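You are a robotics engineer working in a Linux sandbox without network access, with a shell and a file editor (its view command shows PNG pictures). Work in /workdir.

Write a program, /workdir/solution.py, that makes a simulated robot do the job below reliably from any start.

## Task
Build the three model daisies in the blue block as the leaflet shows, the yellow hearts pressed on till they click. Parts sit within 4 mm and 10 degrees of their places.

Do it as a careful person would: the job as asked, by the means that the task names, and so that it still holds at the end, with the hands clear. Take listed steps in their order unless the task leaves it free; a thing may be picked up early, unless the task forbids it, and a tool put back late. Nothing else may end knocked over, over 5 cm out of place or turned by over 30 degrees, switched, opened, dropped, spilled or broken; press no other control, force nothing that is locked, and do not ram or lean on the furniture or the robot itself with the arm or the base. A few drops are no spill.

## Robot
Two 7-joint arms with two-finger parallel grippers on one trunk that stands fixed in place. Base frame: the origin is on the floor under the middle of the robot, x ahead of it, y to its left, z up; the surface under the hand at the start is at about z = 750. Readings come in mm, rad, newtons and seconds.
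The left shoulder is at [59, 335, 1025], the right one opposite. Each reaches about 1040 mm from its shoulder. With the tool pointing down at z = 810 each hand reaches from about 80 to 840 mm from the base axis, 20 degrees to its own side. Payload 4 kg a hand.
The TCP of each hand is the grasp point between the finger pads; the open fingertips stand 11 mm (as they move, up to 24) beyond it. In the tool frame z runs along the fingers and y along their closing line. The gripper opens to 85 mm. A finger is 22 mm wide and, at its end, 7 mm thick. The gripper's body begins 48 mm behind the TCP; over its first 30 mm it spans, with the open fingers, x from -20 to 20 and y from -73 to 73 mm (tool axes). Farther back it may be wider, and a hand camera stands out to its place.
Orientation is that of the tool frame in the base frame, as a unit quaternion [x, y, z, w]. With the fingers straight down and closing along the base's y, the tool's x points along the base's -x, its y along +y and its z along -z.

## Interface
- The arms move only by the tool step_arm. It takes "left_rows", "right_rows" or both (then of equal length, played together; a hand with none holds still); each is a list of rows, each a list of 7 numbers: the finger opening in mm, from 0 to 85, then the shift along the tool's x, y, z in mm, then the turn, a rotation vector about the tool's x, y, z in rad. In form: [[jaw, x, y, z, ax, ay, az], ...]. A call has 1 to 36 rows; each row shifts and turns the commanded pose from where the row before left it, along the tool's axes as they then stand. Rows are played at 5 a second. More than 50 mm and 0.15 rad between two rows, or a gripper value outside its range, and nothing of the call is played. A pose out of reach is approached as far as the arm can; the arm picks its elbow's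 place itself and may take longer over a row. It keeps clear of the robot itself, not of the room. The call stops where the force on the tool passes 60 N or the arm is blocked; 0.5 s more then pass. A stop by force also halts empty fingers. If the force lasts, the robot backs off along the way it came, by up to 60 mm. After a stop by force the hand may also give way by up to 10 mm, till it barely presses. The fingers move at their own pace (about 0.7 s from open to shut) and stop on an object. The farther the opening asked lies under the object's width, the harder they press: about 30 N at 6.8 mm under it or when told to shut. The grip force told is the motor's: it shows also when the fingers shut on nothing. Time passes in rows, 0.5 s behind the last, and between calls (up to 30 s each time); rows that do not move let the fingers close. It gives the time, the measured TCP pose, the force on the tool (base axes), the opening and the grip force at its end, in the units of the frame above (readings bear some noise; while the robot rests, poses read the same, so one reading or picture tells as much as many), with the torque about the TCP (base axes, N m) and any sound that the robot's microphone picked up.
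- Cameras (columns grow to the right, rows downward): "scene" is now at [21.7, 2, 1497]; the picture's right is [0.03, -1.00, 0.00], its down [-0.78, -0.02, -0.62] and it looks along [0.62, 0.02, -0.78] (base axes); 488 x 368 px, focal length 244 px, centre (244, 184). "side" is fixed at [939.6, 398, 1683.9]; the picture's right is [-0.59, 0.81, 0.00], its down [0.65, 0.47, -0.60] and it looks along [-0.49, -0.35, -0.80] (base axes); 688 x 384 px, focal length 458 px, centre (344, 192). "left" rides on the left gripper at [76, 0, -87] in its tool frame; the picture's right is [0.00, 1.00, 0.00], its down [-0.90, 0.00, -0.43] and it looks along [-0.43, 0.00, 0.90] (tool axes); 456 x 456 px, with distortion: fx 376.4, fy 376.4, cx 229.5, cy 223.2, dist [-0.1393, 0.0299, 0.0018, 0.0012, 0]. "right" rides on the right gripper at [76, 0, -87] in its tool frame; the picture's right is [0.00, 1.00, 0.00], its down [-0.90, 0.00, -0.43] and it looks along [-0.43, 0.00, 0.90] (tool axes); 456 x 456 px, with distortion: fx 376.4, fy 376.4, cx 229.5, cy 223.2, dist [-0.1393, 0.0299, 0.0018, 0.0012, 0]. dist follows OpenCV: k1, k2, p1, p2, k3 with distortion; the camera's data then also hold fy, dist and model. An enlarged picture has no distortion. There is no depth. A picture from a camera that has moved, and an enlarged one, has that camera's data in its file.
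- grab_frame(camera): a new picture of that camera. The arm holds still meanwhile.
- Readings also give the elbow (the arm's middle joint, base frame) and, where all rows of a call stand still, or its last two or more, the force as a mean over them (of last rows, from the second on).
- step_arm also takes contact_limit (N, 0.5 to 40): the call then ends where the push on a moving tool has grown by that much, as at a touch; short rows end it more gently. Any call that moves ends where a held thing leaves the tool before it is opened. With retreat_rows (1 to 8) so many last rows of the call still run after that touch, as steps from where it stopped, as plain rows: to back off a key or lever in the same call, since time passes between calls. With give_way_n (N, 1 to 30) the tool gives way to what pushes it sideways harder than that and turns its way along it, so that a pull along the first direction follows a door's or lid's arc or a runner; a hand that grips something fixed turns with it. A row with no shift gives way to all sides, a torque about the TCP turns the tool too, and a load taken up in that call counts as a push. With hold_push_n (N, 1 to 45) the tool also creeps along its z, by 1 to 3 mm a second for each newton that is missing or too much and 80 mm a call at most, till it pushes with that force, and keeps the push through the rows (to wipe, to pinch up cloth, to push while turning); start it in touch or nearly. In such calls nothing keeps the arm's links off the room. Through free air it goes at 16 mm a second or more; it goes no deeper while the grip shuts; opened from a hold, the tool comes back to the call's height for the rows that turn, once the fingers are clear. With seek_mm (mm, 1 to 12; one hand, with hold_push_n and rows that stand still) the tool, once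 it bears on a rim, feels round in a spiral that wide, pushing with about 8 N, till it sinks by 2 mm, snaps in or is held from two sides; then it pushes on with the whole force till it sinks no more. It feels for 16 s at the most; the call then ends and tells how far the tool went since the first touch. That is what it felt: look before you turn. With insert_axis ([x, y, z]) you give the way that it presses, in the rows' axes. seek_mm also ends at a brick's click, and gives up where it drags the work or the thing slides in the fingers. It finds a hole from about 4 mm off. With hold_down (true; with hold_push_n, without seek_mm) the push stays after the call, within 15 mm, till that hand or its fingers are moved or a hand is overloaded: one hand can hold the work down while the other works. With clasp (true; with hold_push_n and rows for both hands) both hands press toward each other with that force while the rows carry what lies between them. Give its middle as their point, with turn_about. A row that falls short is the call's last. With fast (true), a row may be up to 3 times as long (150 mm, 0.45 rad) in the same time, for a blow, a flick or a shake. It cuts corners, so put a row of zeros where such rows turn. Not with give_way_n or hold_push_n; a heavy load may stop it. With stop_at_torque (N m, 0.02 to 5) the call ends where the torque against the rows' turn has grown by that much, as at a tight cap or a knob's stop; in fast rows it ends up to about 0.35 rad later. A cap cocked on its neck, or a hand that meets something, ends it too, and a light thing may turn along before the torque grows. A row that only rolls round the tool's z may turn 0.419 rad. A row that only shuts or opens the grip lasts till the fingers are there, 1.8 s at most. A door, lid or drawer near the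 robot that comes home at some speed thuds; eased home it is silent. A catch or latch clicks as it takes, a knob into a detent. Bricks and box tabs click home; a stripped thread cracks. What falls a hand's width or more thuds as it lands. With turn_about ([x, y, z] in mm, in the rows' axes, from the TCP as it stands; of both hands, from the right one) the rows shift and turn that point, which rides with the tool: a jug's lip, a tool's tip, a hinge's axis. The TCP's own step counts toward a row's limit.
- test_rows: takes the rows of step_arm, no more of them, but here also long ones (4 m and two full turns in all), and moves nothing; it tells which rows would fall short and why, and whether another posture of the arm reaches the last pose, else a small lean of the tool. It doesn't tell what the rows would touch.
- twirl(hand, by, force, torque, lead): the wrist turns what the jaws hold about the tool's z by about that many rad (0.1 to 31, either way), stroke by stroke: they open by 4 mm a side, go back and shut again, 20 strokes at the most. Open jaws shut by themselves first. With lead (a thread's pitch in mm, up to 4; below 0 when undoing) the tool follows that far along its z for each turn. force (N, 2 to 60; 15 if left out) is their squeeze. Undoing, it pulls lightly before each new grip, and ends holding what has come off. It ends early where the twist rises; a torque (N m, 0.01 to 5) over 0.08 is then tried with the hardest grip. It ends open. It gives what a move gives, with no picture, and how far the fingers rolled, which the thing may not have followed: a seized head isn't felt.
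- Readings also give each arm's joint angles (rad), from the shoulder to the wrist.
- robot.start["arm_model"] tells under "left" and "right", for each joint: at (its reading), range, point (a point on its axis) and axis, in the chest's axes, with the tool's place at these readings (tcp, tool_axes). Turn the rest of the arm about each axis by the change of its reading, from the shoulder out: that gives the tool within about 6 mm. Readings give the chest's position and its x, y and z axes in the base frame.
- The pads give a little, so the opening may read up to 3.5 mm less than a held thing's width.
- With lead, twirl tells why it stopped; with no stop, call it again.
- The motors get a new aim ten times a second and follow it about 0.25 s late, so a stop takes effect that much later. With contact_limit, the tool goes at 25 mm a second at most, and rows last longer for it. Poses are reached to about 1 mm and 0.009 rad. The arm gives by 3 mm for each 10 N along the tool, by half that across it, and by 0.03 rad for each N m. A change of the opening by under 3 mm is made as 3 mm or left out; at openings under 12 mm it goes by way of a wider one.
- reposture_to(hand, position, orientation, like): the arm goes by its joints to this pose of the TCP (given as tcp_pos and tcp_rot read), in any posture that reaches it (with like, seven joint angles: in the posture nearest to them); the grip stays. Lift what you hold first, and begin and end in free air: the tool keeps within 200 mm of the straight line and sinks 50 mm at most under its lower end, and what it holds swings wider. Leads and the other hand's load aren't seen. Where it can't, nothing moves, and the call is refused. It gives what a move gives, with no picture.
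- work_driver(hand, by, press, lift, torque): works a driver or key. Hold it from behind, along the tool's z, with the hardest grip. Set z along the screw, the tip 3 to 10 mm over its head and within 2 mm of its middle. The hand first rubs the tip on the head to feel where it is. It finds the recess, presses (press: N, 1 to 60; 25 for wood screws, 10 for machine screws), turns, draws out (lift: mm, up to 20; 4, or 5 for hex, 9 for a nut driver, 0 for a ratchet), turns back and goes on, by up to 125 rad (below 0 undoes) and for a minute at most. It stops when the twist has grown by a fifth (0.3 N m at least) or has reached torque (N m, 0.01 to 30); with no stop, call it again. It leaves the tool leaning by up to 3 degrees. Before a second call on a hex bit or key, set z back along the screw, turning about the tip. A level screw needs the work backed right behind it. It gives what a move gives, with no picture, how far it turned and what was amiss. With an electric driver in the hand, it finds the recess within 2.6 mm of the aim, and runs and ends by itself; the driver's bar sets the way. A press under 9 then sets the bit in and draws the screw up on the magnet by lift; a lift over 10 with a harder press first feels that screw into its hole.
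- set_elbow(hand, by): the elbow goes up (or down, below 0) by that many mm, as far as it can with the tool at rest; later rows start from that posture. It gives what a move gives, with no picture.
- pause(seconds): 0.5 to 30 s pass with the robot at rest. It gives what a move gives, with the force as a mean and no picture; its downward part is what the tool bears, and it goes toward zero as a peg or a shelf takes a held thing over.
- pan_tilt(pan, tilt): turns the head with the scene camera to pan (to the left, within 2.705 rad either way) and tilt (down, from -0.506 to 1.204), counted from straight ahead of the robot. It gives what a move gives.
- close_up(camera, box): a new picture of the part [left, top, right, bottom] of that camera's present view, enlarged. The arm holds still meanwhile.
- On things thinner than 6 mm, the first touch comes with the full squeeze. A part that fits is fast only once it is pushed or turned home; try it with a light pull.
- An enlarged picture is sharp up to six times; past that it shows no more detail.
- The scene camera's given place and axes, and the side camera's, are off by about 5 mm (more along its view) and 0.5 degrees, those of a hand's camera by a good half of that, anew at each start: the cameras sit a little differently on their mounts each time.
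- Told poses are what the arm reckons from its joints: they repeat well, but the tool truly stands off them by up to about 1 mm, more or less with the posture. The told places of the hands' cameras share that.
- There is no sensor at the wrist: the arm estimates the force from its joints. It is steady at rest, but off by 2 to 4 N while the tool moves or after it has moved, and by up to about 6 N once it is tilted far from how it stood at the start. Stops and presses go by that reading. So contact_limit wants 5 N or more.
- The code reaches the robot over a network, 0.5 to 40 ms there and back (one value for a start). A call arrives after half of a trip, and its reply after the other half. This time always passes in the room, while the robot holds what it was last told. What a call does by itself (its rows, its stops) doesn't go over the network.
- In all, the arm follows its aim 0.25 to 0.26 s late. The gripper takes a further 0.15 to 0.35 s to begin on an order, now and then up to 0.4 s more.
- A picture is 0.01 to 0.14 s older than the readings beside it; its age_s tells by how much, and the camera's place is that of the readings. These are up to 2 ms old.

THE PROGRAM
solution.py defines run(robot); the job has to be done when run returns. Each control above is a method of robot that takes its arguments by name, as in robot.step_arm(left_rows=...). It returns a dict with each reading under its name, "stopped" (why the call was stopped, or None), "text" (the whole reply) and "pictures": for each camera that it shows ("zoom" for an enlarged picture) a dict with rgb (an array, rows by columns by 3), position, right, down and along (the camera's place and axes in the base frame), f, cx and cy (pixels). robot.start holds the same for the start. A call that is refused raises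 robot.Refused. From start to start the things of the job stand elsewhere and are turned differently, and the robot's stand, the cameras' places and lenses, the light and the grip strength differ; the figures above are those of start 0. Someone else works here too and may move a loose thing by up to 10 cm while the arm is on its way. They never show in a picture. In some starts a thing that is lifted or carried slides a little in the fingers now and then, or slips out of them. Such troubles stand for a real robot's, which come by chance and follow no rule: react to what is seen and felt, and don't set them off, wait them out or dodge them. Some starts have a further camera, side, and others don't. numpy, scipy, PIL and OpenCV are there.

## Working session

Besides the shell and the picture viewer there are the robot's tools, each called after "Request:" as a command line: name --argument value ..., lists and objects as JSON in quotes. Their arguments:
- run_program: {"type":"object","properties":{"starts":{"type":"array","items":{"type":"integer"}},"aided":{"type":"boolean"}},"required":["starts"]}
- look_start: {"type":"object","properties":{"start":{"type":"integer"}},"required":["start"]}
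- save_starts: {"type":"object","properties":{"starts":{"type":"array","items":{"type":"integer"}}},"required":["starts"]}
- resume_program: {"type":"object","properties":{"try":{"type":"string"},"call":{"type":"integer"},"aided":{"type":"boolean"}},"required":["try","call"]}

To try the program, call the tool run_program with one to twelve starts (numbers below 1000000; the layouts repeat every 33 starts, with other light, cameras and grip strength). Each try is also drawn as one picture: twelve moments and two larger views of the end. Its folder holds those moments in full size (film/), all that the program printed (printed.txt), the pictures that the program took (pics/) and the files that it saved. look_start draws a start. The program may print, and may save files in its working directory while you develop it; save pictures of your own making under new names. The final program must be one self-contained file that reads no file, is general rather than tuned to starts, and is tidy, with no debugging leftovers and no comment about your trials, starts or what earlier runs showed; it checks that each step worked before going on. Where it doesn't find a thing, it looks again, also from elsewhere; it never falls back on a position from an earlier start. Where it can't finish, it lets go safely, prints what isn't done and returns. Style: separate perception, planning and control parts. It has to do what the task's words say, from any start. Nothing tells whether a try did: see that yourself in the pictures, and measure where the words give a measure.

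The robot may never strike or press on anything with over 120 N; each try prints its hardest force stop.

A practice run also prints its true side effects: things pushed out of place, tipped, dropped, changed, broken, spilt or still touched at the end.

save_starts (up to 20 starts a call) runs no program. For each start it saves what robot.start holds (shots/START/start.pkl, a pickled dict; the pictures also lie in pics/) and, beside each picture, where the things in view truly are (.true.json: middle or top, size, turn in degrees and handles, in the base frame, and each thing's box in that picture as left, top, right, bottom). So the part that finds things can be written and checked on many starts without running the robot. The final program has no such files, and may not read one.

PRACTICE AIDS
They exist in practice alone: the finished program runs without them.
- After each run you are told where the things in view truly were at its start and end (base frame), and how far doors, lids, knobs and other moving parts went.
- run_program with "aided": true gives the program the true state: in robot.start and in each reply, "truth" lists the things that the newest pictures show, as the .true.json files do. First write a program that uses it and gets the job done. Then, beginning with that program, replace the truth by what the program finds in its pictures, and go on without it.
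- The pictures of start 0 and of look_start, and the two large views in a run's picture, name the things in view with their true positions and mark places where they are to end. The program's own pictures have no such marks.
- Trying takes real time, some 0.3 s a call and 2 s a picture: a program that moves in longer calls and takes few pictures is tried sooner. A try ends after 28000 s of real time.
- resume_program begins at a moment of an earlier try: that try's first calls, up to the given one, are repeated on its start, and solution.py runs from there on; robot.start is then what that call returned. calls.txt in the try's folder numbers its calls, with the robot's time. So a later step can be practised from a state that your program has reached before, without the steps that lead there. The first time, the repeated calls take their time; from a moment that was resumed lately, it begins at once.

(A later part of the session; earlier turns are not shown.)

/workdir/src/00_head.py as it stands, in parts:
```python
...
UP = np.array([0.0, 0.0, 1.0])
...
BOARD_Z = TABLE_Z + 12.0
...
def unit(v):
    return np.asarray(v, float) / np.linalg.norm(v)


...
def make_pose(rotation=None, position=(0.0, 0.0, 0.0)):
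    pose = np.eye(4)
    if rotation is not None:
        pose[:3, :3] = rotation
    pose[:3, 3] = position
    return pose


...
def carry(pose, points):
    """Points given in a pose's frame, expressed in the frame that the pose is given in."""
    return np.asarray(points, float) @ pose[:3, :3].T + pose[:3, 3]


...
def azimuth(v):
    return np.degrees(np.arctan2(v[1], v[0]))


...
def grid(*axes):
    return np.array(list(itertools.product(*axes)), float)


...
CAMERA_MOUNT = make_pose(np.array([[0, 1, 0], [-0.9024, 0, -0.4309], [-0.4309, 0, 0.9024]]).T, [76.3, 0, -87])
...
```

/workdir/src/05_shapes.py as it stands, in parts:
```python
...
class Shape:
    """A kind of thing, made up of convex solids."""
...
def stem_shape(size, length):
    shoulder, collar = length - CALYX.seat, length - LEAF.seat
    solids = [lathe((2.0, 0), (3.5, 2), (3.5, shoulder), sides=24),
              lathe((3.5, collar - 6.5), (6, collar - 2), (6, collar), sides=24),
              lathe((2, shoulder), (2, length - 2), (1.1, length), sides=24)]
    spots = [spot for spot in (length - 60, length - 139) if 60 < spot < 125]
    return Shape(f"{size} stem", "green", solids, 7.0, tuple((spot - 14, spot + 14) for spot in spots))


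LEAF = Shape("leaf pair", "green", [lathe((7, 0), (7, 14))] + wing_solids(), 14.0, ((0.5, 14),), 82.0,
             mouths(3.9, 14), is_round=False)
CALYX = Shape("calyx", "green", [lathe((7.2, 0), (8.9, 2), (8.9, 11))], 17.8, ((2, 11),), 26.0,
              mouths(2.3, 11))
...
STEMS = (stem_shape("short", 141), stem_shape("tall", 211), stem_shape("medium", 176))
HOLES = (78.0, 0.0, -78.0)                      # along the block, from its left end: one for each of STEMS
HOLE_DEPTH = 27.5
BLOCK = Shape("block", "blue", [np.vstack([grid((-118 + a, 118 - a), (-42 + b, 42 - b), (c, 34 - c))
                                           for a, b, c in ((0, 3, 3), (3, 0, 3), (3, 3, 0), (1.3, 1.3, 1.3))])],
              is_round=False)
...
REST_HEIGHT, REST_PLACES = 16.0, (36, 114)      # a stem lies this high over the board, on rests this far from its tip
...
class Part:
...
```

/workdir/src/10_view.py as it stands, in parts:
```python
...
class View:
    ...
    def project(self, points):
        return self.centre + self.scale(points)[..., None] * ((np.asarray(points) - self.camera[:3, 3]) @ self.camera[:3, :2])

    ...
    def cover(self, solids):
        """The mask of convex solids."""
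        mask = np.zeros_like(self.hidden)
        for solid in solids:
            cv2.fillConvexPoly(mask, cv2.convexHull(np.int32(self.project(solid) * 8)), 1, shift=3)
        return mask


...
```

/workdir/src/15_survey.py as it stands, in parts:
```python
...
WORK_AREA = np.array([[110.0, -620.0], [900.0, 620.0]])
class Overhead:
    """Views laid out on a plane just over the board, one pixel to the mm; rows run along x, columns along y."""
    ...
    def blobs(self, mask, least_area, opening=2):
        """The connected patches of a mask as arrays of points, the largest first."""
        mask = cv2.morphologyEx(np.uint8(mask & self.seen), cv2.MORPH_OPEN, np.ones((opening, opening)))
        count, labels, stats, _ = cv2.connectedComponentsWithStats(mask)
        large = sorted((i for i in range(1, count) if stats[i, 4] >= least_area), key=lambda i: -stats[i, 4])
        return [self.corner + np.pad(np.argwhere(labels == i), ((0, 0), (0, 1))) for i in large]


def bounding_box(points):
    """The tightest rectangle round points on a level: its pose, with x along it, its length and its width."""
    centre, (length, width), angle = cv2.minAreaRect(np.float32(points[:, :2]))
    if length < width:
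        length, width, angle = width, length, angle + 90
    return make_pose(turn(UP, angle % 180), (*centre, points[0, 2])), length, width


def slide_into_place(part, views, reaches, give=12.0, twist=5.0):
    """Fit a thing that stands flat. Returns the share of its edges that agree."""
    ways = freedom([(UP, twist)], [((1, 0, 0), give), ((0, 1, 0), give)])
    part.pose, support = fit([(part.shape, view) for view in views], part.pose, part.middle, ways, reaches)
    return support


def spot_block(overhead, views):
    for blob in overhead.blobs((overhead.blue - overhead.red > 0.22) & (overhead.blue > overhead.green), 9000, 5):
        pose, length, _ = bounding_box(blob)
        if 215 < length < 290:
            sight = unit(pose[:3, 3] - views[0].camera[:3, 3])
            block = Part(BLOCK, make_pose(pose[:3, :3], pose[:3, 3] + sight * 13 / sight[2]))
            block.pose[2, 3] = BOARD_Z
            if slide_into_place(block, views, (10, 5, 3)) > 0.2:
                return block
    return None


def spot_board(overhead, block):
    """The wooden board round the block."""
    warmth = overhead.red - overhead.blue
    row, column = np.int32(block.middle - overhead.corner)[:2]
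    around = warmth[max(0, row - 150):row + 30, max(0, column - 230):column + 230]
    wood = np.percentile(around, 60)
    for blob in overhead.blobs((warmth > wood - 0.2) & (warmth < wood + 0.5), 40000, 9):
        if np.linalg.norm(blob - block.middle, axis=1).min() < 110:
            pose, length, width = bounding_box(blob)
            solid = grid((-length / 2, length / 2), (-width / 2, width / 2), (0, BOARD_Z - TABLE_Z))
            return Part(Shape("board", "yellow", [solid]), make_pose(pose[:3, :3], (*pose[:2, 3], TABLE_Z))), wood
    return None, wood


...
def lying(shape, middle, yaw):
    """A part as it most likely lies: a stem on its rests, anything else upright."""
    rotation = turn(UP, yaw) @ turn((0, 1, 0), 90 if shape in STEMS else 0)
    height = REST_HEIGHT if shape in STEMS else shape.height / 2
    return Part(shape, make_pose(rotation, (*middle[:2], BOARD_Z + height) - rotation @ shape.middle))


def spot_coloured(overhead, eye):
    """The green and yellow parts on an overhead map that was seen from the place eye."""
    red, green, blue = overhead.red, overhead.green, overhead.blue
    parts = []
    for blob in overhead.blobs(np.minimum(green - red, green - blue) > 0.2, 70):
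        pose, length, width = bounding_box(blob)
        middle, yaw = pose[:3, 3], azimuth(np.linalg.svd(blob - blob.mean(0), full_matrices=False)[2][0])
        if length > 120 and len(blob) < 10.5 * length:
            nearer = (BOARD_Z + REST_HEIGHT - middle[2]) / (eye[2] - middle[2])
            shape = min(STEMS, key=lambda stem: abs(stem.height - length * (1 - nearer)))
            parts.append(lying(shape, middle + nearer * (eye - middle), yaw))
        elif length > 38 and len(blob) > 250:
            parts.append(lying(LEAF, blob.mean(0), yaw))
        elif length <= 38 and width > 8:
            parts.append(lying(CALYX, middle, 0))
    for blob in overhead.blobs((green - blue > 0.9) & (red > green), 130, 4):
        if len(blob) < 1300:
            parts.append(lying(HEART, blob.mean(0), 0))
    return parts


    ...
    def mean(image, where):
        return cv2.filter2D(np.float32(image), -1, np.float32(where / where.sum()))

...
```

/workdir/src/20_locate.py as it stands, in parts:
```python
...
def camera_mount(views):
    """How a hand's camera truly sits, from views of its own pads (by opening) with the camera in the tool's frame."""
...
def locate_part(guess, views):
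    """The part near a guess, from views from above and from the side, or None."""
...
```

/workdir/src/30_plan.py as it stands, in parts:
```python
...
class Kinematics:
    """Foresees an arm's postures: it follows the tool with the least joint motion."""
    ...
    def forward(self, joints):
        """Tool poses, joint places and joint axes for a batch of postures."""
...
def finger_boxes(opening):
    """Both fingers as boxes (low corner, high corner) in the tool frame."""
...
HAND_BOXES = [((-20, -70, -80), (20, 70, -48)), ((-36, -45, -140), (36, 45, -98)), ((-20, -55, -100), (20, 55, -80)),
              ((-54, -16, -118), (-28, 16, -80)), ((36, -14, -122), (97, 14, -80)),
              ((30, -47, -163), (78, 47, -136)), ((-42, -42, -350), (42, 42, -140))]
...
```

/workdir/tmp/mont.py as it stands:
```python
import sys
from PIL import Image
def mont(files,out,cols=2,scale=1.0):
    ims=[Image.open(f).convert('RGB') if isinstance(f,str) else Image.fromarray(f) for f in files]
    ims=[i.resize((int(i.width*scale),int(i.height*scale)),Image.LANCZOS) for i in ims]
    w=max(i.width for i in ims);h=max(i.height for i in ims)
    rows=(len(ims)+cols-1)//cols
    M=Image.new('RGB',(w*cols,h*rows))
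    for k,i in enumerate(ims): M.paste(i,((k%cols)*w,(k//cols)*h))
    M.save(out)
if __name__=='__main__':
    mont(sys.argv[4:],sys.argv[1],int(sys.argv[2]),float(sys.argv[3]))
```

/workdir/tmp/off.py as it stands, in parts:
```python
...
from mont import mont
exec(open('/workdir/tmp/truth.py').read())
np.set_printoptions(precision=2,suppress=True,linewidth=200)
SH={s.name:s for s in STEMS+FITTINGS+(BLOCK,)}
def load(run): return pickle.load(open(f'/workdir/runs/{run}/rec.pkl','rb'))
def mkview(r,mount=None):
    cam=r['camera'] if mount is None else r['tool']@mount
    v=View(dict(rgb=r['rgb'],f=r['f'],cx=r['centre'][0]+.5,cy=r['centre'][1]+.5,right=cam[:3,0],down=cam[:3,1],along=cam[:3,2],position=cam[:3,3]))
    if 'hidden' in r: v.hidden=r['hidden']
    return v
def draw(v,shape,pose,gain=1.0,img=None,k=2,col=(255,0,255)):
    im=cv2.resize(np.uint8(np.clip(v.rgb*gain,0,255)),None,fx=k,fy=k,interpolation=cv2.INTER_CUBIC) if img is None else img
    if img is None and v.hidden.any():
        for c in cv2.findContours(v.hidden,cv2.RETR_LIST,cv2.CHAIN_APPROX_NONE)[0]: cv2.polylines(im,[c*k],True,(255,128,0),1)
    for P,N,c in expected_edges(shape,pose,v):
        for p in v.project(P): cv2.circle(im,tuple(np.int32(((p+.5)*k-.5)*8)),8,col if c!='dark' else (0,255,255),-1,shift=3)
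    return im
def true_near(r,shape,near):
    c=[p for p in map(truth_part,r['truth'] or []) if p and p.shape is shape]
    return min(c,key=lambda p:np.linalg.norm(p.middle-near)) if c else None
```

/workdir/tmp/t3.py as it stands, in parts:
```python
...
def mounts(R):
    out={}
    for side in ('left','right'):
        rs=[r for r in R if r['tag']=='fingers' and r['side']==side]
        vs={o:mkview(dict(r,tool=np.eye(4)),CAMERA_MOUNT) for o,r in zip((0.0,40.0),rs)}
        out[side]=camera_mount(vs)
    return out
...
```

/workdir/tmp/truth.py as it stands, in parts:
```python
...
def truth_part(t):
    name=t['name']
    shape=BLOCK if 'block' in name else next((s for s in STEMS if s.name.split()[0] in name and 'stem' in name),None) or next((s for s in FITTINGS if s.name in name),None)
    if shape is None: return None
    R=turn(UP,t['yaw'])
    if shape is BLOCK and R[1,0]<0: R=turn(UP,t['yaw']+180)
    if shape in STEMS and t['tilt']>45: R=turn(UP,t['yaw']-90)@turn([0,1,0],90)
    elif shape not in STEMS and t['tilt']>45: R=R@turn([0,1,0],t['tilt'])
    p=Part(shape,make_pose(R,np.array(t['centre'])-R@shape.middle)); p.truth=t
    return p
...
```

View /workdir/tmp/m.png

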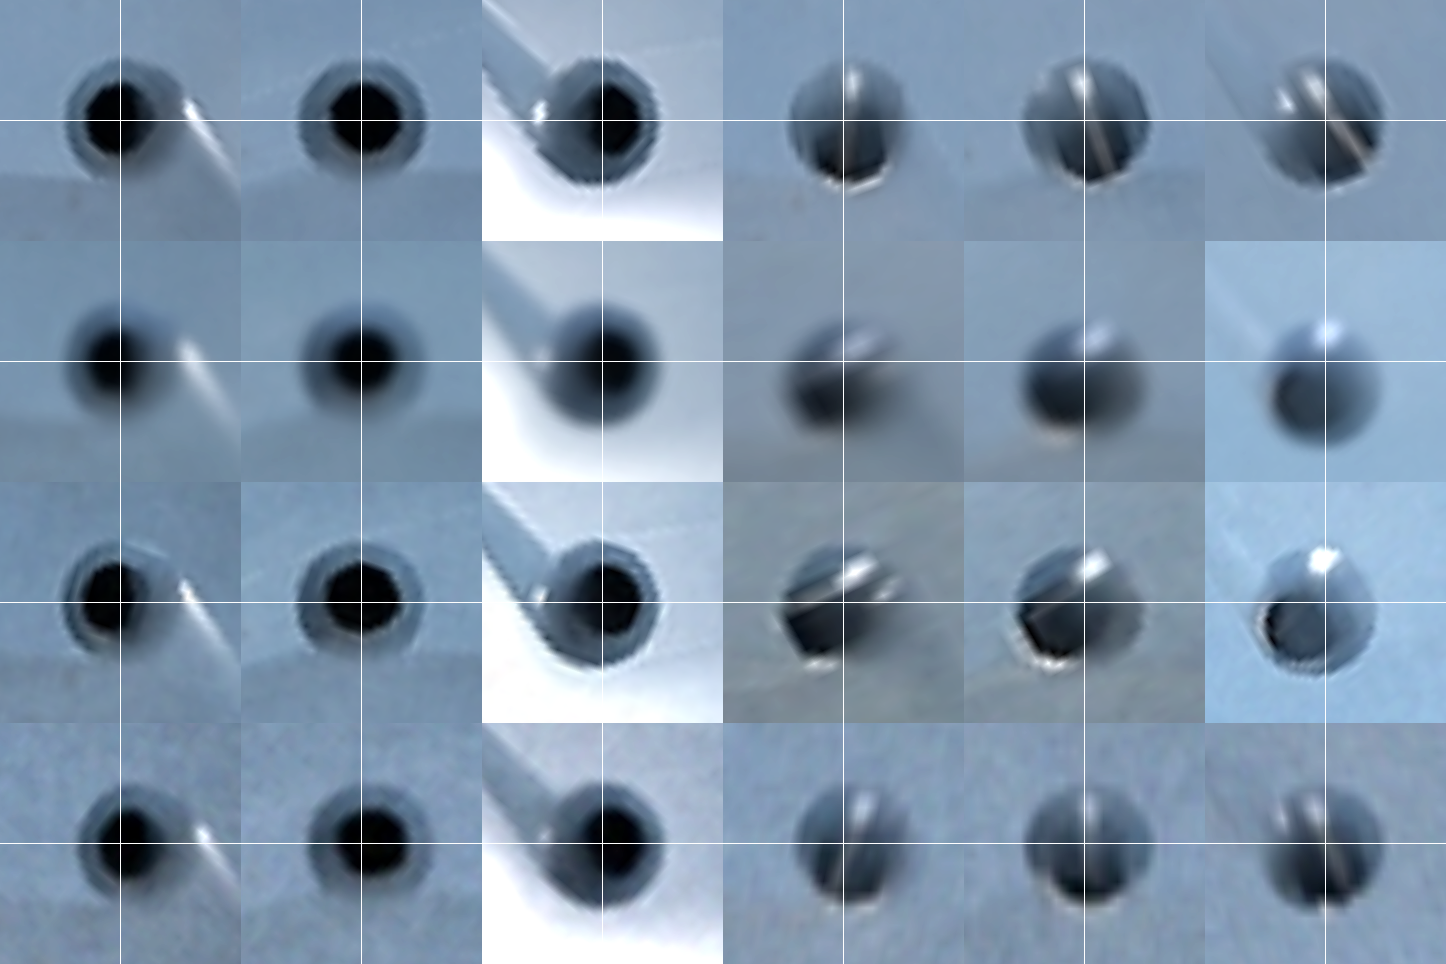

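```bash
cd /workdir && sed -i 's/HOLES = (78.0, 0.0, -78.0) /HOLES = (80.0, 0.0, -80.0) /' src/05_shapes.py && cat > tmp/t2.py <<'EOF'
exec(open('/workdir/tmp/off.py').read())
st=pickle.load(open('/workdir/shots/16/start.pkl','rb'))
print(st['arm_model']['left']['range'])
L=pickle.load(open('runs/011_start16/log.pkl','rb'))
K=Kinematics(st,'left')
for i in (11,13,16,27,28,30):
    d=L[i][3]; q=np.array(d['left_joint angles']); P,pts,ax=K.forward(q[None])
    R=Rotation.from_quat(d['left_tcp_rot']).as_matrix()
    print(i,d['left_tcp_pos'],P[0][:3,3],'z',R[:,2],'y',R[:,1],'wrist',pts[0][5],np.linalg.norm(pts[0][5]-pts[0][1]).round(1),'elbow',pts[0][3])
EOF
python3 tmp/t2.py; grep -n "" runs/011_start16/calls.txt | head -3; ls runs/011_start16
```

```text
[[-3.05433, 3.05433], [-2.19911, 2.19911], [-3.05433, 3.05433], [0.03491, 2.53073], [-3.05433, 3.05433], [-2.04204, 2.04204], [-3.05433, 3.05433]]
11 [354.3, -131.7, 832.7] [ 354.81 -131.19  832.26] z [-0.    0.42 -0.91] y [ 1.  0. -0.] wrist [ 355.22 -261.73 1112.89] 666.8 elbow [ 197.32  -13.85 1224.47]
13 [354.2, -131.9, 794.8] [ 354.04 -131.7   795.04] z [-0.    0.42 -0.91] y [ 1.  0. -0.] wrist [ 354.56 -261.9  1075.83] 662.7 elbow [ 199.68  -22.17 1207.62]
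16 [354.5, -131.6, 840.4] [ 354.67 -132.11  840.62] z [-0.    0.42 -0.91] y [ 1.  0. -0.] wrist [ 354.91 -261.37 1121.83] 667.5 elbow [ 195.86  -12.06 1228.5 ]
27 [528.9, 57.7, 869.4] [528.63  57.77 869.13] z [ 0.18 -0.89 -0.42] y [ 0.98  0.2  -0.  ] wrist [473.48 333.32 998.83] 416.6 elbow [ 375.82  476.53 1261.09]
28 [391.4, -128.0, 828.4] [ 391.15 -128.28  827.53] z [-0.    0.43 -0.9 ] y [ 1.   -0.02 -0.01] wrist [ 392.73 -260.97 1107.15] 682.6 elbow [ 207.28  -23.94 1198.  ]
30 [391.5, -128.0, 828.5] [ 391.92 -127.27  828.28] z [-0.01  0.43 -0.9 ] y [ 1.   -0.02 -0.02] wrist [ 393.94 -259.86 1107.94] 682.4 elbow [ 207.86  -23.33 1198.77]
1:1 1.7 s step_arm
2:2 3.2 s step_arm
3:3 4.5 s step_arm
calls.txt
film
film.png
log.pkl
pics
printed.txt
rec.pkl
solution.py
```

```bash
cd /workdir && cat > tmp/t2.py <<'EOF'
exec(open('/workdir/tmp/off.py').read())
exec(open('/workdir/tmp/t3.py').read().split("if __name__")[0].split('\n',1)[1])
R=load('011_start14'); M=mounts(R); pickle.dump(M,open('/workdir/runs/011_start14/mounts.pkl','wb'))
print([(i,r['tag'],r.get('name')) for i,r in enumerate(R) if r['tag'] not in ('head','fingers')])
ims=[]
for r in R:
    if r['tag']=='stem': ims.append(draw(mkview(r,M[r['side']]),SH[r['stem']],r['guess'],k=1))
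for r in R:
    if r['tag'] in ('hover','gripped') and r['name']=='leaf pair':
        ims.append(draw(mkview(r,M[r['side']]),LEAF,r['guess'] if 'guess' in r else r['tool']@r['load_pose'],k=1,gain=1.5))
for r in R:
    if r['tag'] in ('held',): ims.append(draw(mkview(r,M[r['side']]),SH[r['name']],r['tool']@r['load_pose'],k=1,gain=1.3))
print(ims[0].shape)
mont(ims,'/workdir/tmp/m.png',4,0.8)
EOF
python3 tmp/t2.py
```

```text
[(10, 'hover', 'short stem'), (11, 'gripped', 'short stem'), (12, 'gripped', 'short stem'), (13, 'held', 'short stem'), (14, 'held', 'short stem'), (15, 'seated', 'short stem'), (16, 'seated', 'short stem'), (17, 'after', 'short stem'), (18, 'hover', 'medium stem'), (19, 'gripped', 'medium stem'), (20, 'gripped', 'medium stem'), (21, 'held', 'medium stem'), (22, 'held', 'medium stem'), (23, 'seated', 'medium stem'), (24, 'seated', 'medium stem'), (25, 'after', 'medium stem'), (26, 'hover', 'leaf pair'), (27, 'gripped', 'leaf pair'), (28, 'stem', None), (29, 'stem', None)]
(456, 456, 3)
```

View /workdir/tmp/m.png

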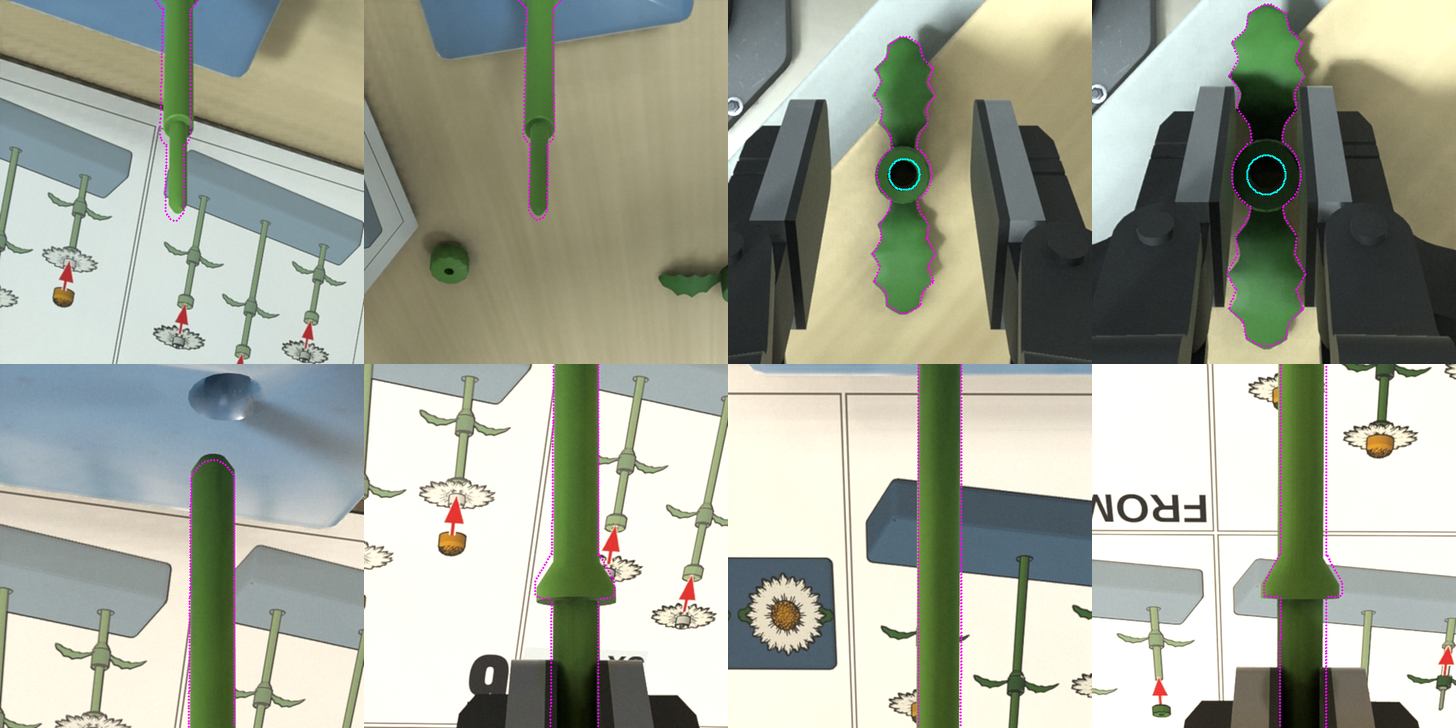

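```bash
cd /workdir && cat > tmp/t2.py <<'EOF'
exec(open('/workdir/tmp/off.py').read())
ims=[]
for run in ['010_start0','010_start9','010_start18','009_start14']:
    R=load(run); vs=[mkview(r) for r in R if r['tag']=='head']; print(run,len(vs),vs[0].rgb.shape,vs[0].f)
    oh=Overhead(vs,WORK_AREA)
    rgb=np.uint8(np.clip(np.exp(np.dstack([oh.red,oh.green,oh.blue]))-7,0,255))[::-1,::-1]
    g=np.uint8(np.clip(np.minimum(oh.green-oh.red,oh.green-oh.blue)*400+60,0,255))[::-1,::-1]
    ims+= [rgb,np.dstack([g]*3)]
cv2.imwrite('/workdir/tmp/m.png',cv2.resize(np.vstack([np.hstack(ims[i:i+2]) for i in (0,4,6)]),None,fx=.6,fy=.6,interpolation=cv2.INTER_AREA)[...,::-1])
EOF
python3 tmp/t2.py
```

```text
010_start0 6 (368, 488, 3) 864.6
010_start9 6 (368, 488, 3) 868.4
010_start18 6 (368, 488, 3) 862.7
009_start14 6 (368, 488, 3) 867.4
```

View /workdir/tmp/m.png

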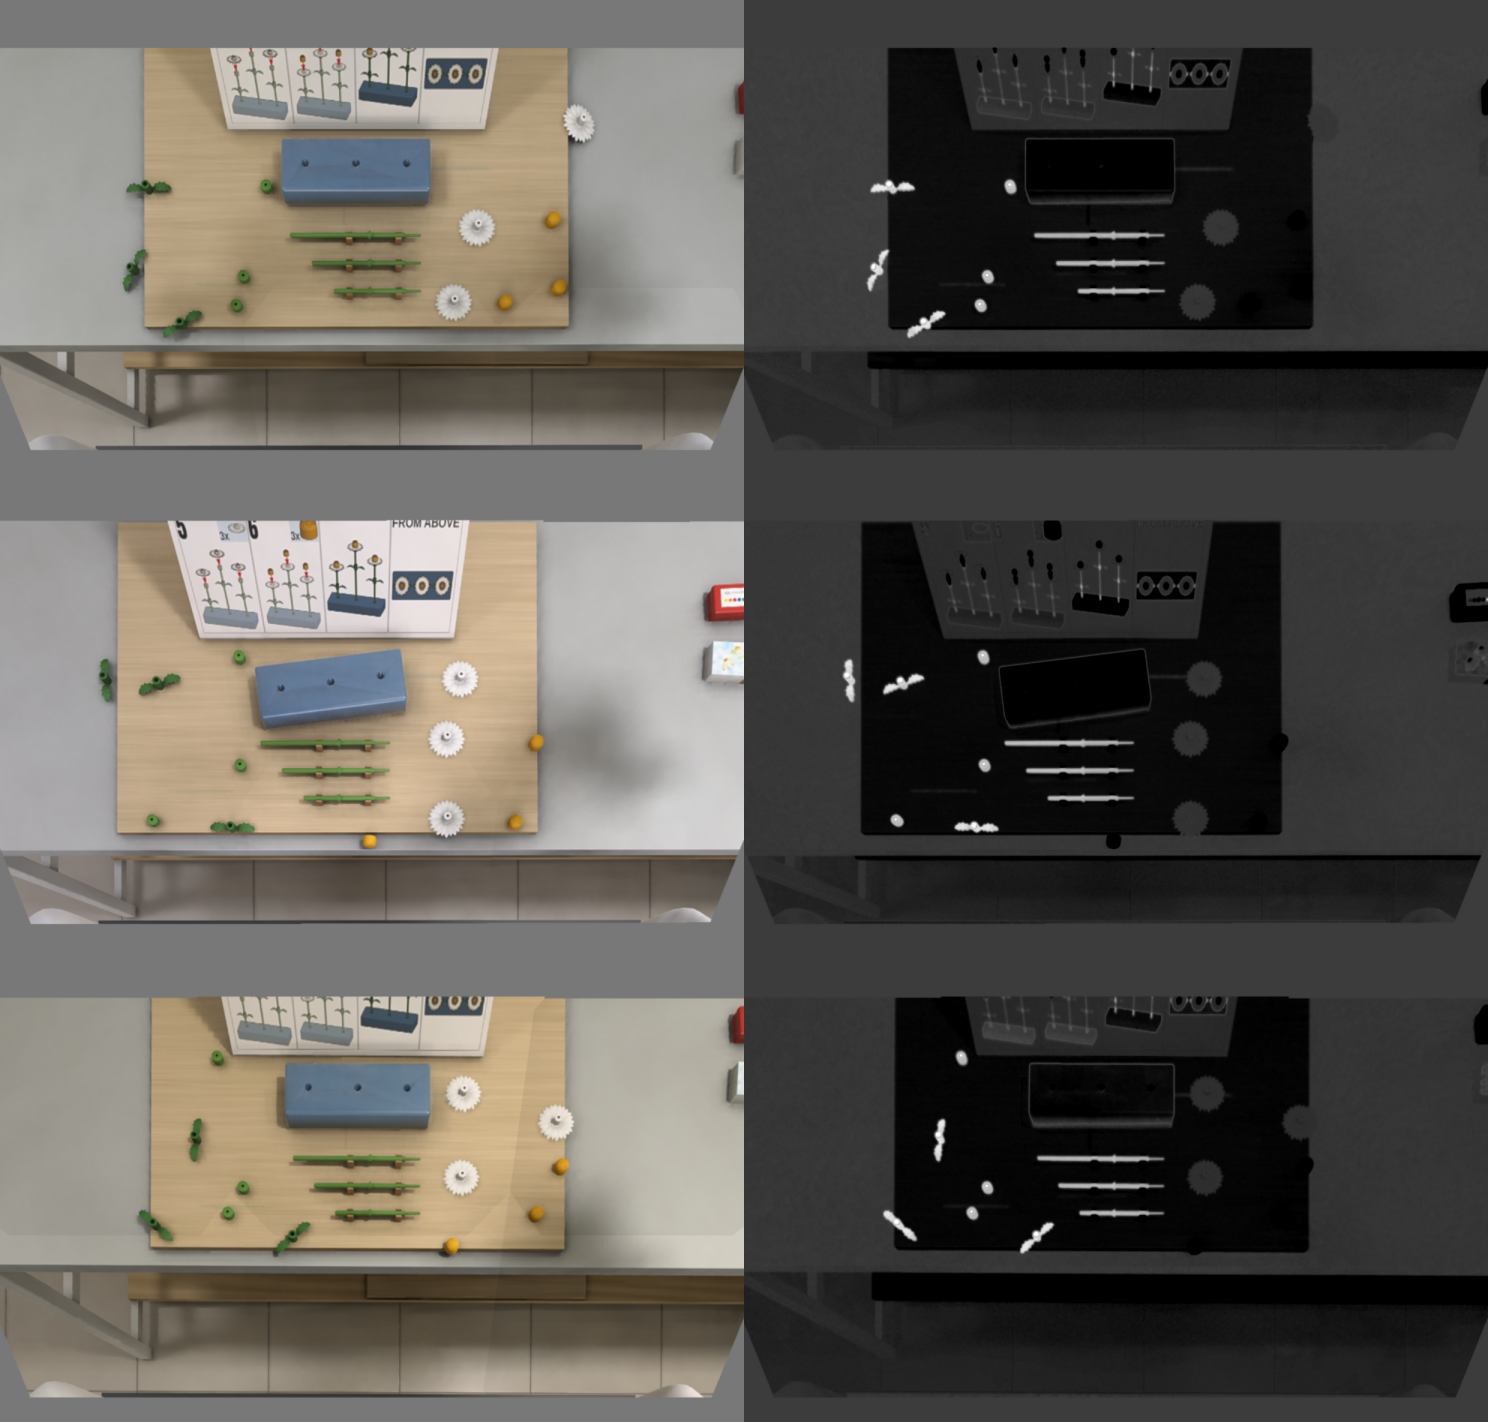

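```bash
cd /workdir && cat > tmp/t2.py <<'EOF'
exec(open('/workdir/tmp/off.py').read())
ims=[]
for run in ['010_start0','010_start9','010_start18','009_start14','011_start14','011_start16','010_start4']:
    R=load(run); vs=[mkview(r) for r in R if r['tag']=='head']
    oh=Overhead(vs,WORK_AREA)
    for blob in oh.blobs((oh.blue - oh.red > 0.22) & (oh.blue > oh.green), 9000, 5):
        pose,length,w=bounding_box(blob)
        sight = unit(pose[:3, 3] - vs[0].camera[:3, 3])
        block = Part(BLOCK, make_pose(pose[:3, :3], pose[:3, 3] + sight * 13 / sight[2])); block.pose[2,3]=BOARD_Z
        p0=block.pose.copy(); s=slide_into_place(block,vs,(10,5,3))
        print(run,len(blob),length,w,p0[:3,3],block.pose[:3,3],s)
        v=max(vs,key=lambda v:-np.linalg.norm(v.project(block.middle)-(244,184)))
        c=np.int32(v.project(block.middle)*2); im=draw(v,BLOCK,block.pose); ims.append(cv2.getRectSubPix(im,(600,340),tuple(map(float,c))))
mont(ims[:6],'/workdir/tmp/m.png',3,0.8)
EOF
python3 tmp/t2.py
```

```text
010_start0 23025 246.0 97.0 [606.57  25.53 762.  ] [601.97  26.62 762.  ] 0.5629263377593385
010_start9 18880 238.22911071777344 80.36138153076172 [501.6  -81.56 762.  ] [493.81 -79.74 762.  ] 0.4647584907622092
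010_start18 22821 243.37893676757812 96.2587661743164 [534.33  65.95 762.  ] [531.73  65.7  762.  ] 0.485208656196963
009_start14 20920 236.99996948242188 88.99998474121094 [647.81  23.08 762.  ] [640.26  23.91 762.  ] 0.19508399872190083
011_start14 20899 237.0 89.0 [647.82  23.07 762.  ] [638.4  24.2 762. ] 0.4418578261328855
011_start16 21609 238.99996948242188 90.99998474121094 [551.58 -73.15 762.  ] [547.25 -72.43 762.  ] 0.37334011183792437
010_start4 22854 242.94052124023438 97.36841583251953 [545.06 -78.66 762.  ] [543.03 -77.13 762.  ] 0.47709480519661074
```

View /workdir/tmp/m.png

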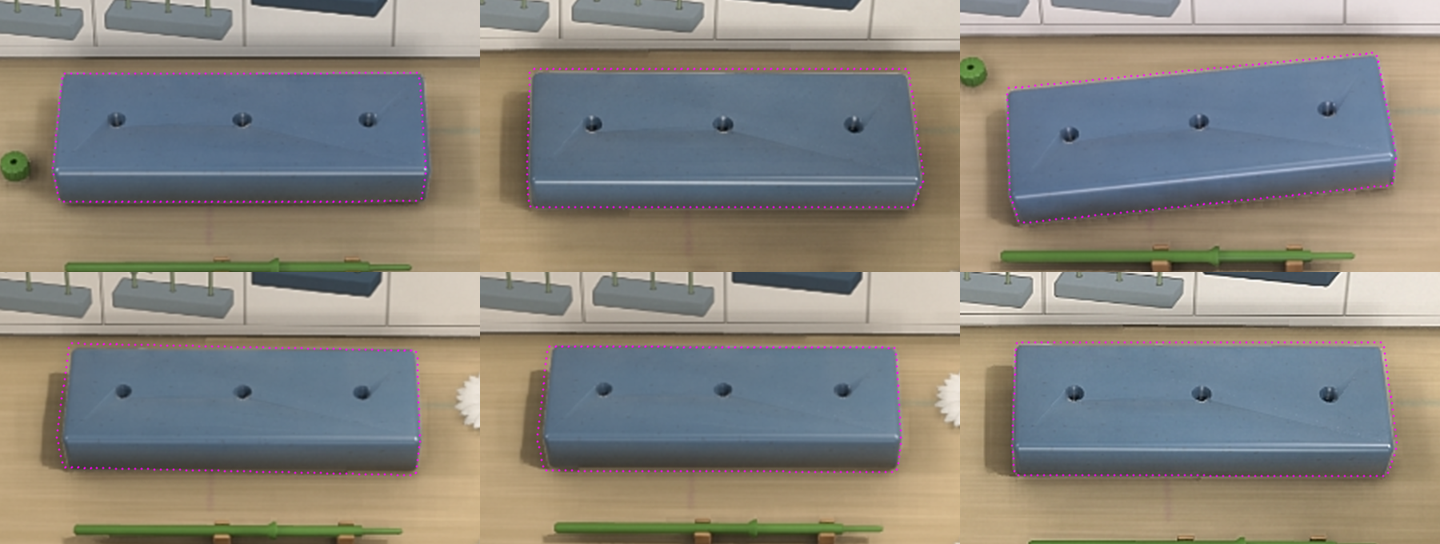

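```bash
cd /workdir && python3 - <<'EOF'
import re
p='src/15_survey.py'; s=open(p).read()
a=s.index('def spot_block'); b=s.index('def spot_board')
s=s[:a]+'''def spot_block(overhead, views):
    blueness = overhead.blue - overhead.red
    for least in (0.2, 0.1, 0.3):
        for blob in overhead.blobs((blueness > least) & (overhead.blue > overhead.green), 9000, 5):
            pose, length, width = bounding_box(blob)
            if 220 < length < 275 and 70 < width < 125:
                sight = unit(pose[:3, 3] - views[0].camera[:3, 3])
                block = Part(BLOCK, make_pose(pose[:3, :3], pose[:3, 3] + sight * 16 / sight[2]))
                block.pose[2, 3] = BOARD_Z
                slide_into_place(block, views, (12, 6, 3))
                return block
    return None


'''+s[b:]
a=s.index('def spot_coloured'); b=s.index('    for blob in overhead.blobs((green - blue > 0.9)')
s=s[:a]+'''def stem_in(blob, axis, eye):
    """The stem whose shaft, without the thin peg, makes this blob."""
    along = (blob - blob.mean(0)) @ axis
    widths = np.convolve(np.bincount(np.int32(along - along.min())), np.ones(5), "same")
    ends = along.min() + np.flatnonzero(widths > 0.68 * np.median(widths))[[0, -1]]
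    middle = blob.mean(0) + ends.mean() * axis
    nearer = (BOARD_Z + REST_HEIGHT - middle[2]) / (eye[2] - middle[2])
    shape = min(STEMS, key=lambda stem: abs(stem.height - CALYX.seat - np.ptp(ends) * (1 - nearer)))
    return lying(shape, middle + nearer * (eye - middle), azimuth(axis))


def spot_coloured(overhead, eye):
    """The green and yellow parts on an overhead map that was seen from the place eye."""
    red, green, blue = overhead.red, overhead.green, overhead.blue
    parts = []
    for blob in overhead.blobs(np.minimum(green - red, green - blue) > 0.2, 70):
        pose, length, width = bounding_box(blob)
        axis = np.linalg.svd(blob - blob.mean(0), full_matrices=False)[2][0]
        if length > 100 and len(blob) < 11.5 * length:
            parts.append(stem_in(blob, axis, eye))
        elif length > 38 and len(blob) > 250:
            parts.append(lying(LEAF, blob.mean(0), azimuth(axis)))
        elif length <= 38 and width > 8:
            parts.append(lying(CALYX, pose[:3, 3], 0))
'''+s[b:]
open(p,'w').write(s)

p='src/05_shapes.py'; s=open(p).read()
s=s.replace('''    return Shape(f"{size} stem", "green", solids, 7.0, tuple((spot - 14, spot + 14) for spot in spots))
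''','''    stem = Shape(f"{size} stem", "green", solids, 7.0, tuple((spot - 14, spot + 14) for spot in spots))
    stem.middle = UP * shoulder / 2
    return stem
''')
open(p,'w').write(s)
p='tmp/truth.py'; s=open(p).read()
s=s.replace("np.array(t['centre'])-R@shape.middle","np.array(t['centre'])-R@(UP*shape.height/2)")
open(p,'w').write(s)
EOF
cat >> tmp/off.py <<'EOF'
def mounts(run):
    import os
    f=f'/workdir/runs/{run}/mounts.pkl'
    if not os.path.exists(f):
        R=load(run); out={}
        for side in ('left','right'):
            rs=[r for r in R if r['tag']=='fingers' and r['side']==side]
            out[side]=camera_mount({o:mkview(dict(r,tool=np.eye(4)),CAMERA_MOUNT) for o,r in zip((0.0,40.0),rs)})
        pickle.dump(out,open(f,'wb'))
    return pickle.load(open(f,'rb'))
def handview(r,M):
    v=mkview(r,M[r['side']])
    v.hidden=v.cover([carry(r['tool'],grid(*zip(*b))) for b in finger_boxes(r['width'])+HAND_BOXES[:1]])
    return v
EOF
cat > tmp/t2.py <<'EOF'
exec(open('/workdir/tmp/off.py').read())
from multiprocessing import Pool
def job(run):
    out=[];ims=[]
    R=load(run); M=mounts(run); rng=np.random.default_rng(0)
    for a,b in zip(R,R[1:]):
        if a['tag']=='top' and b['tag']=='oblique':
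            sh=SH[a['name']]; vs=[handview(a,M),handview(b,M)]
            true=true_near(a,sh,carry(a['guess'],sh.middle))
            g=lying(sh,true.middle+rng.normal(size=3)*2,azimuth(true.pose[:3,2 if sh in STEMS else 0])+rng.normal()*(1 if sh in STEMS else 3))
            t0=time.time(); p=locate_part(g,vs)
            if p is None: out.append(f'{run} {sh.name} NONE'); p=g
            else: out.append(f"{run[4:]} {a['side'][0]} {sh.name[:6]} err {p.middle-true.middle} tilt {p.tilt:.0f}/{true.truth['tilt']} low {p.lowest:.1f}/{true.truth['foot_top_z'][0]} s {p.support:.2f} {time.time()-t0:.1f}s")
            ims.append((sh.name,true.truth['tilt'],[draw(v,sh,p.pose,k=1) for v in vs]))
    return out,ims
with Pool(6) as P: res=P.map(job,[f'010_start{s}' for s in (0,4,9,12,18,19)])
for o,_ in res: print('\n'.join(o))
pickle.dump([i for _,ims in res for i in ims],open('/workdir/tmp/ims.pkl','wb'))
EOF
nproc; OMP_NUM_THREADS=1 python3 tmp/t.py | cut -c1-200; OMP_NUM_THREADS=1 python3 tmp/t2.py
```

```text
2
010_start0 block err [ 6.92  3.83 -0.  ] 0.2 board [577.58  21.17 750.  ] [355.  234.5  12. ] 90.0 wood 0.34 leaflet [681.74  23.89 762.  ] 90.0 2.3s
    16 tal:1 med:2 lea:10 lea:9 lea:8 sho:2 cal:6 cal:6 cal:6 hea:4 hea:4 hea:3 pet:5 pet:3 pet:7 pet:423
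010_start4 block err [-1.97  2.87 -0.  ] 0.4 board [557.65 -71.28 750.  ] [359.65 261.87  12.  ] 90.1 wood 0.38 leaflet [627.74 -80.63 762.  ] 90.1 2.2s
    16 tal:2 med:2 sho:3 lea:3 lea:4 lea:2 cal:4 cal:5 cal:8 hea:2 hea:2 hea:4 pet:3 pet:3 pet:3 pet:197
010_start9 block err [-1.18 -0.95 -0.  ] -0.1 board [507.59 -78.3  750.  ] [346.33 258.51  12.  ] 89.7 wood 0.39 leaflet [576.13 -82.91 762.  ] 89.6 2.1s
    16 tal:1 med:1 lea:3 lea:2 lea:1 sho:2 cal:2 cal:2 cal:2 hea:3 hea:4 hea:3 pet:5 pet:6 pet:8 pet:181
010_start12 block err [-3.88 -0.86 -0.  ] -0.6 board [461.71  20.38 750.  ] [348.57 260.06  12.  ] 89.5 wood 0.40 leaflet [529.48  17.44 762.  ] 89.5 2.3s
    16 tal:2 med:2 lea:4 lea:4 lea:3 sho:2 cal:5 cal:5 cal:5 hea:2 hea:2 hea:2 pet:4 pet:5 pet:4 pet:160
010_start18 block err [ 1.89  4.73 -0.  ] 0.3 board [557.11  69.27 750.  ] [351. 261.  12.] 90.0 wood 0.32 leaflet [627.99  70.55 762.  ] 90.2 2.2s
    16 tal:2 med:2 lea:12 sho:2 lea:3 lea:2 cal:3 cal:5 cal:3 hea:2 hea:3 hea:3 pet:477 pet:4 pet:4 pet:4
010_start19 block err [11.41  1.7  -0.  ] 0.3 board [601.59 -28.7  750.  ] [351. 209.  12.] 90.0 wood 0.31 leaflet [730.14 -30.29 762.  ] 90.4 2.2s
    16 tal:2 med:2 sho:3 lea:5 lea:4 lea:2 cal:2 cal:2 cal:1 hea:4 hea:2 hea:4 pet:3 pet:3 pet:5 pet:83
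009_start14 block err [-6.64  4.18 -0.  ] -0.3 board [611.64  19.32 750.  ] [346.5 213.   12. ] 90.0 wood 0.39 leaflet [731.89  15.41 762.  ] 89.6 2.1s
    16 tal:4 med:4 lea:7 lea:5 lea:4 sho:4 cal:6 cal:7 cal:7 hea:3 hea:4 hea:4 pet:1 pet:1 pet:314 pet:143
start0 l leaf p err [-0.88 -0.69 -1.22] tilt 14/16 low 748.8/748.0 s 0.52 1.5s
start0 l calyx err [-0.82  0.47 -0.83] tilt 0/0 low 761.7/762.0 s 0.63 2.1s
start0 r short  err [-0.13 -0.45 -0.16] tilt 90/90 low 771.8/771.0 s 0.73 0.2s
start0 r petal  err [-0.36  0.68 -0.69] tilt 15/14 low 750.0/749.0 s 0.82 0.3s
start0 r heart err [ 0.39  0.34 -0.19] tilt 0/0 low 761.8/762.0 s 0.84 1.5s
start4 l leaf p err [-0.31 -0.   -0.46] tilt 4/0 low 761.1/762.0 s 0.51 1.6s
start4 l calyx err [-0.18 -0.41  0.09] tilt 0/0 low 749.6/750.0 s 0.68 3.0s
start4 r short  err [-1.41  0.74 -2.82] tilt 90/90 low 769.2/771.0 s 0.55 0.3s
start4 r petal  err [-0.1   0.86 -0.43] tilt 20/20 low 751.1/749.0 s 0.75 0.6s
start4 r heart err [0.12 1.69 3.38] tilt 0/180 low 753.4/750.0 s 0.58 0.8s
start9 l leaf p err [0.38 0.44 0.58] tilt 0/0 low 762.6/762.0 s 0.51 1.7s
start9 l calyx err [ 2.02  0.11 -0.2 ] tilt 103/90 low 747.9/747.0 s 0.53 2.1s
start9 r short  err [ 0.24 -0.21 -1.26] tilt 90/90 low 770.7/771.0 s 0.61 0.4s
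start9 r petal  err [-0.01 -0.28 -0.29] tilt 0/0 low 761.7/762.0 s 0.81 0.5s
start9 r heart err [ 0.2  -0.55  0.06] tilt 0/0 low 762.1/762.0 s 0.86 1.2s
start12 l leaf p err [-0.19  0.19 -1.  ] tilt 0/0 low 761.0/762.0 s 0.54 1.7s
start12 l calyx err [ 0.22  0.91 -0.43] tilt 0/0 low 762.1/762.0 s 0.74 3.0s
start12 r short  err [-0.81 -0.26 -0.75] tilt 90/90 low 771.2/771.0 s 0.61 0.3s
start12 r petal  err [-0.82  0.4  -1.37] tilt 24/24 low 750.2/746.0 s 0.78 0.6s
start12 r heart err [-0.29  0.19 -0.92] tilt 0/0 low 761.1/762.0 s 0.72 0.8s
start18 l short  err [-0.23 -0.18 -0.72] tilt 90/90 low 771.3/771.0 s 0.54 0.4s
start18 l leaf p err [-0.72 -0.25 -1.48] tilt 4/0 low 748.0/750.0 s 0.53 1.6s
start18 l calyx err [-0.54 -0.15 -0.82] tilt 0/0 low 761.7/762.0 s 0.79 1.9s
start18 r petal  err [-0.28  0.8   0.29] tilt 0/0 low 762.3/762.0 s 0.81 0.3s
start18 r heart err [-0.74  1.01  0.27] tilt 90/90 low 749.3/746.0 s 0.83 1.4s
start19 l leaf p err [-0.49 -0.11 -0.98] tilt 0/0 low 761.0/762.0 s 0.58 1.5s
start19 l calyx err [ 0.36  0.31 -0.36] tilt 0/0 low 762.1/762.0 s 0.78 1.0s
start19 r short  err [-0.43 -0.8   0.05] tilt 90/90 low 772.0/771.0 s 0.79 0.2s
start19 r petal  err [-0.34  0.72  0.39] tilt 0/0 low 762.4/762.0 s 0.83 0.7s
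start19 r heart err [ 1.23  4.29 -0.24] tilt 69/108 low 747.6/746.0 s 0.64 1.9s
```

```bash
cd /workdir && cat > tmp/t4.py <<'EOF'
exec(open('/workdir/tmp/off.py').read())
I=pickle.load(open('/workdir/tmp/ims.pkl','rb'))
sel=[i for n,t,v in I if (n in('heart','calyx') and t>3) for i in v]+[I[5][2][0],I[5][2][1],I[4][2][0],I[4][2][1]]
mont(sel,'/workdir/tmp/m.png',4,0.8)
EOF
python3 tmp/t4.py
```

```text
(no output)
```

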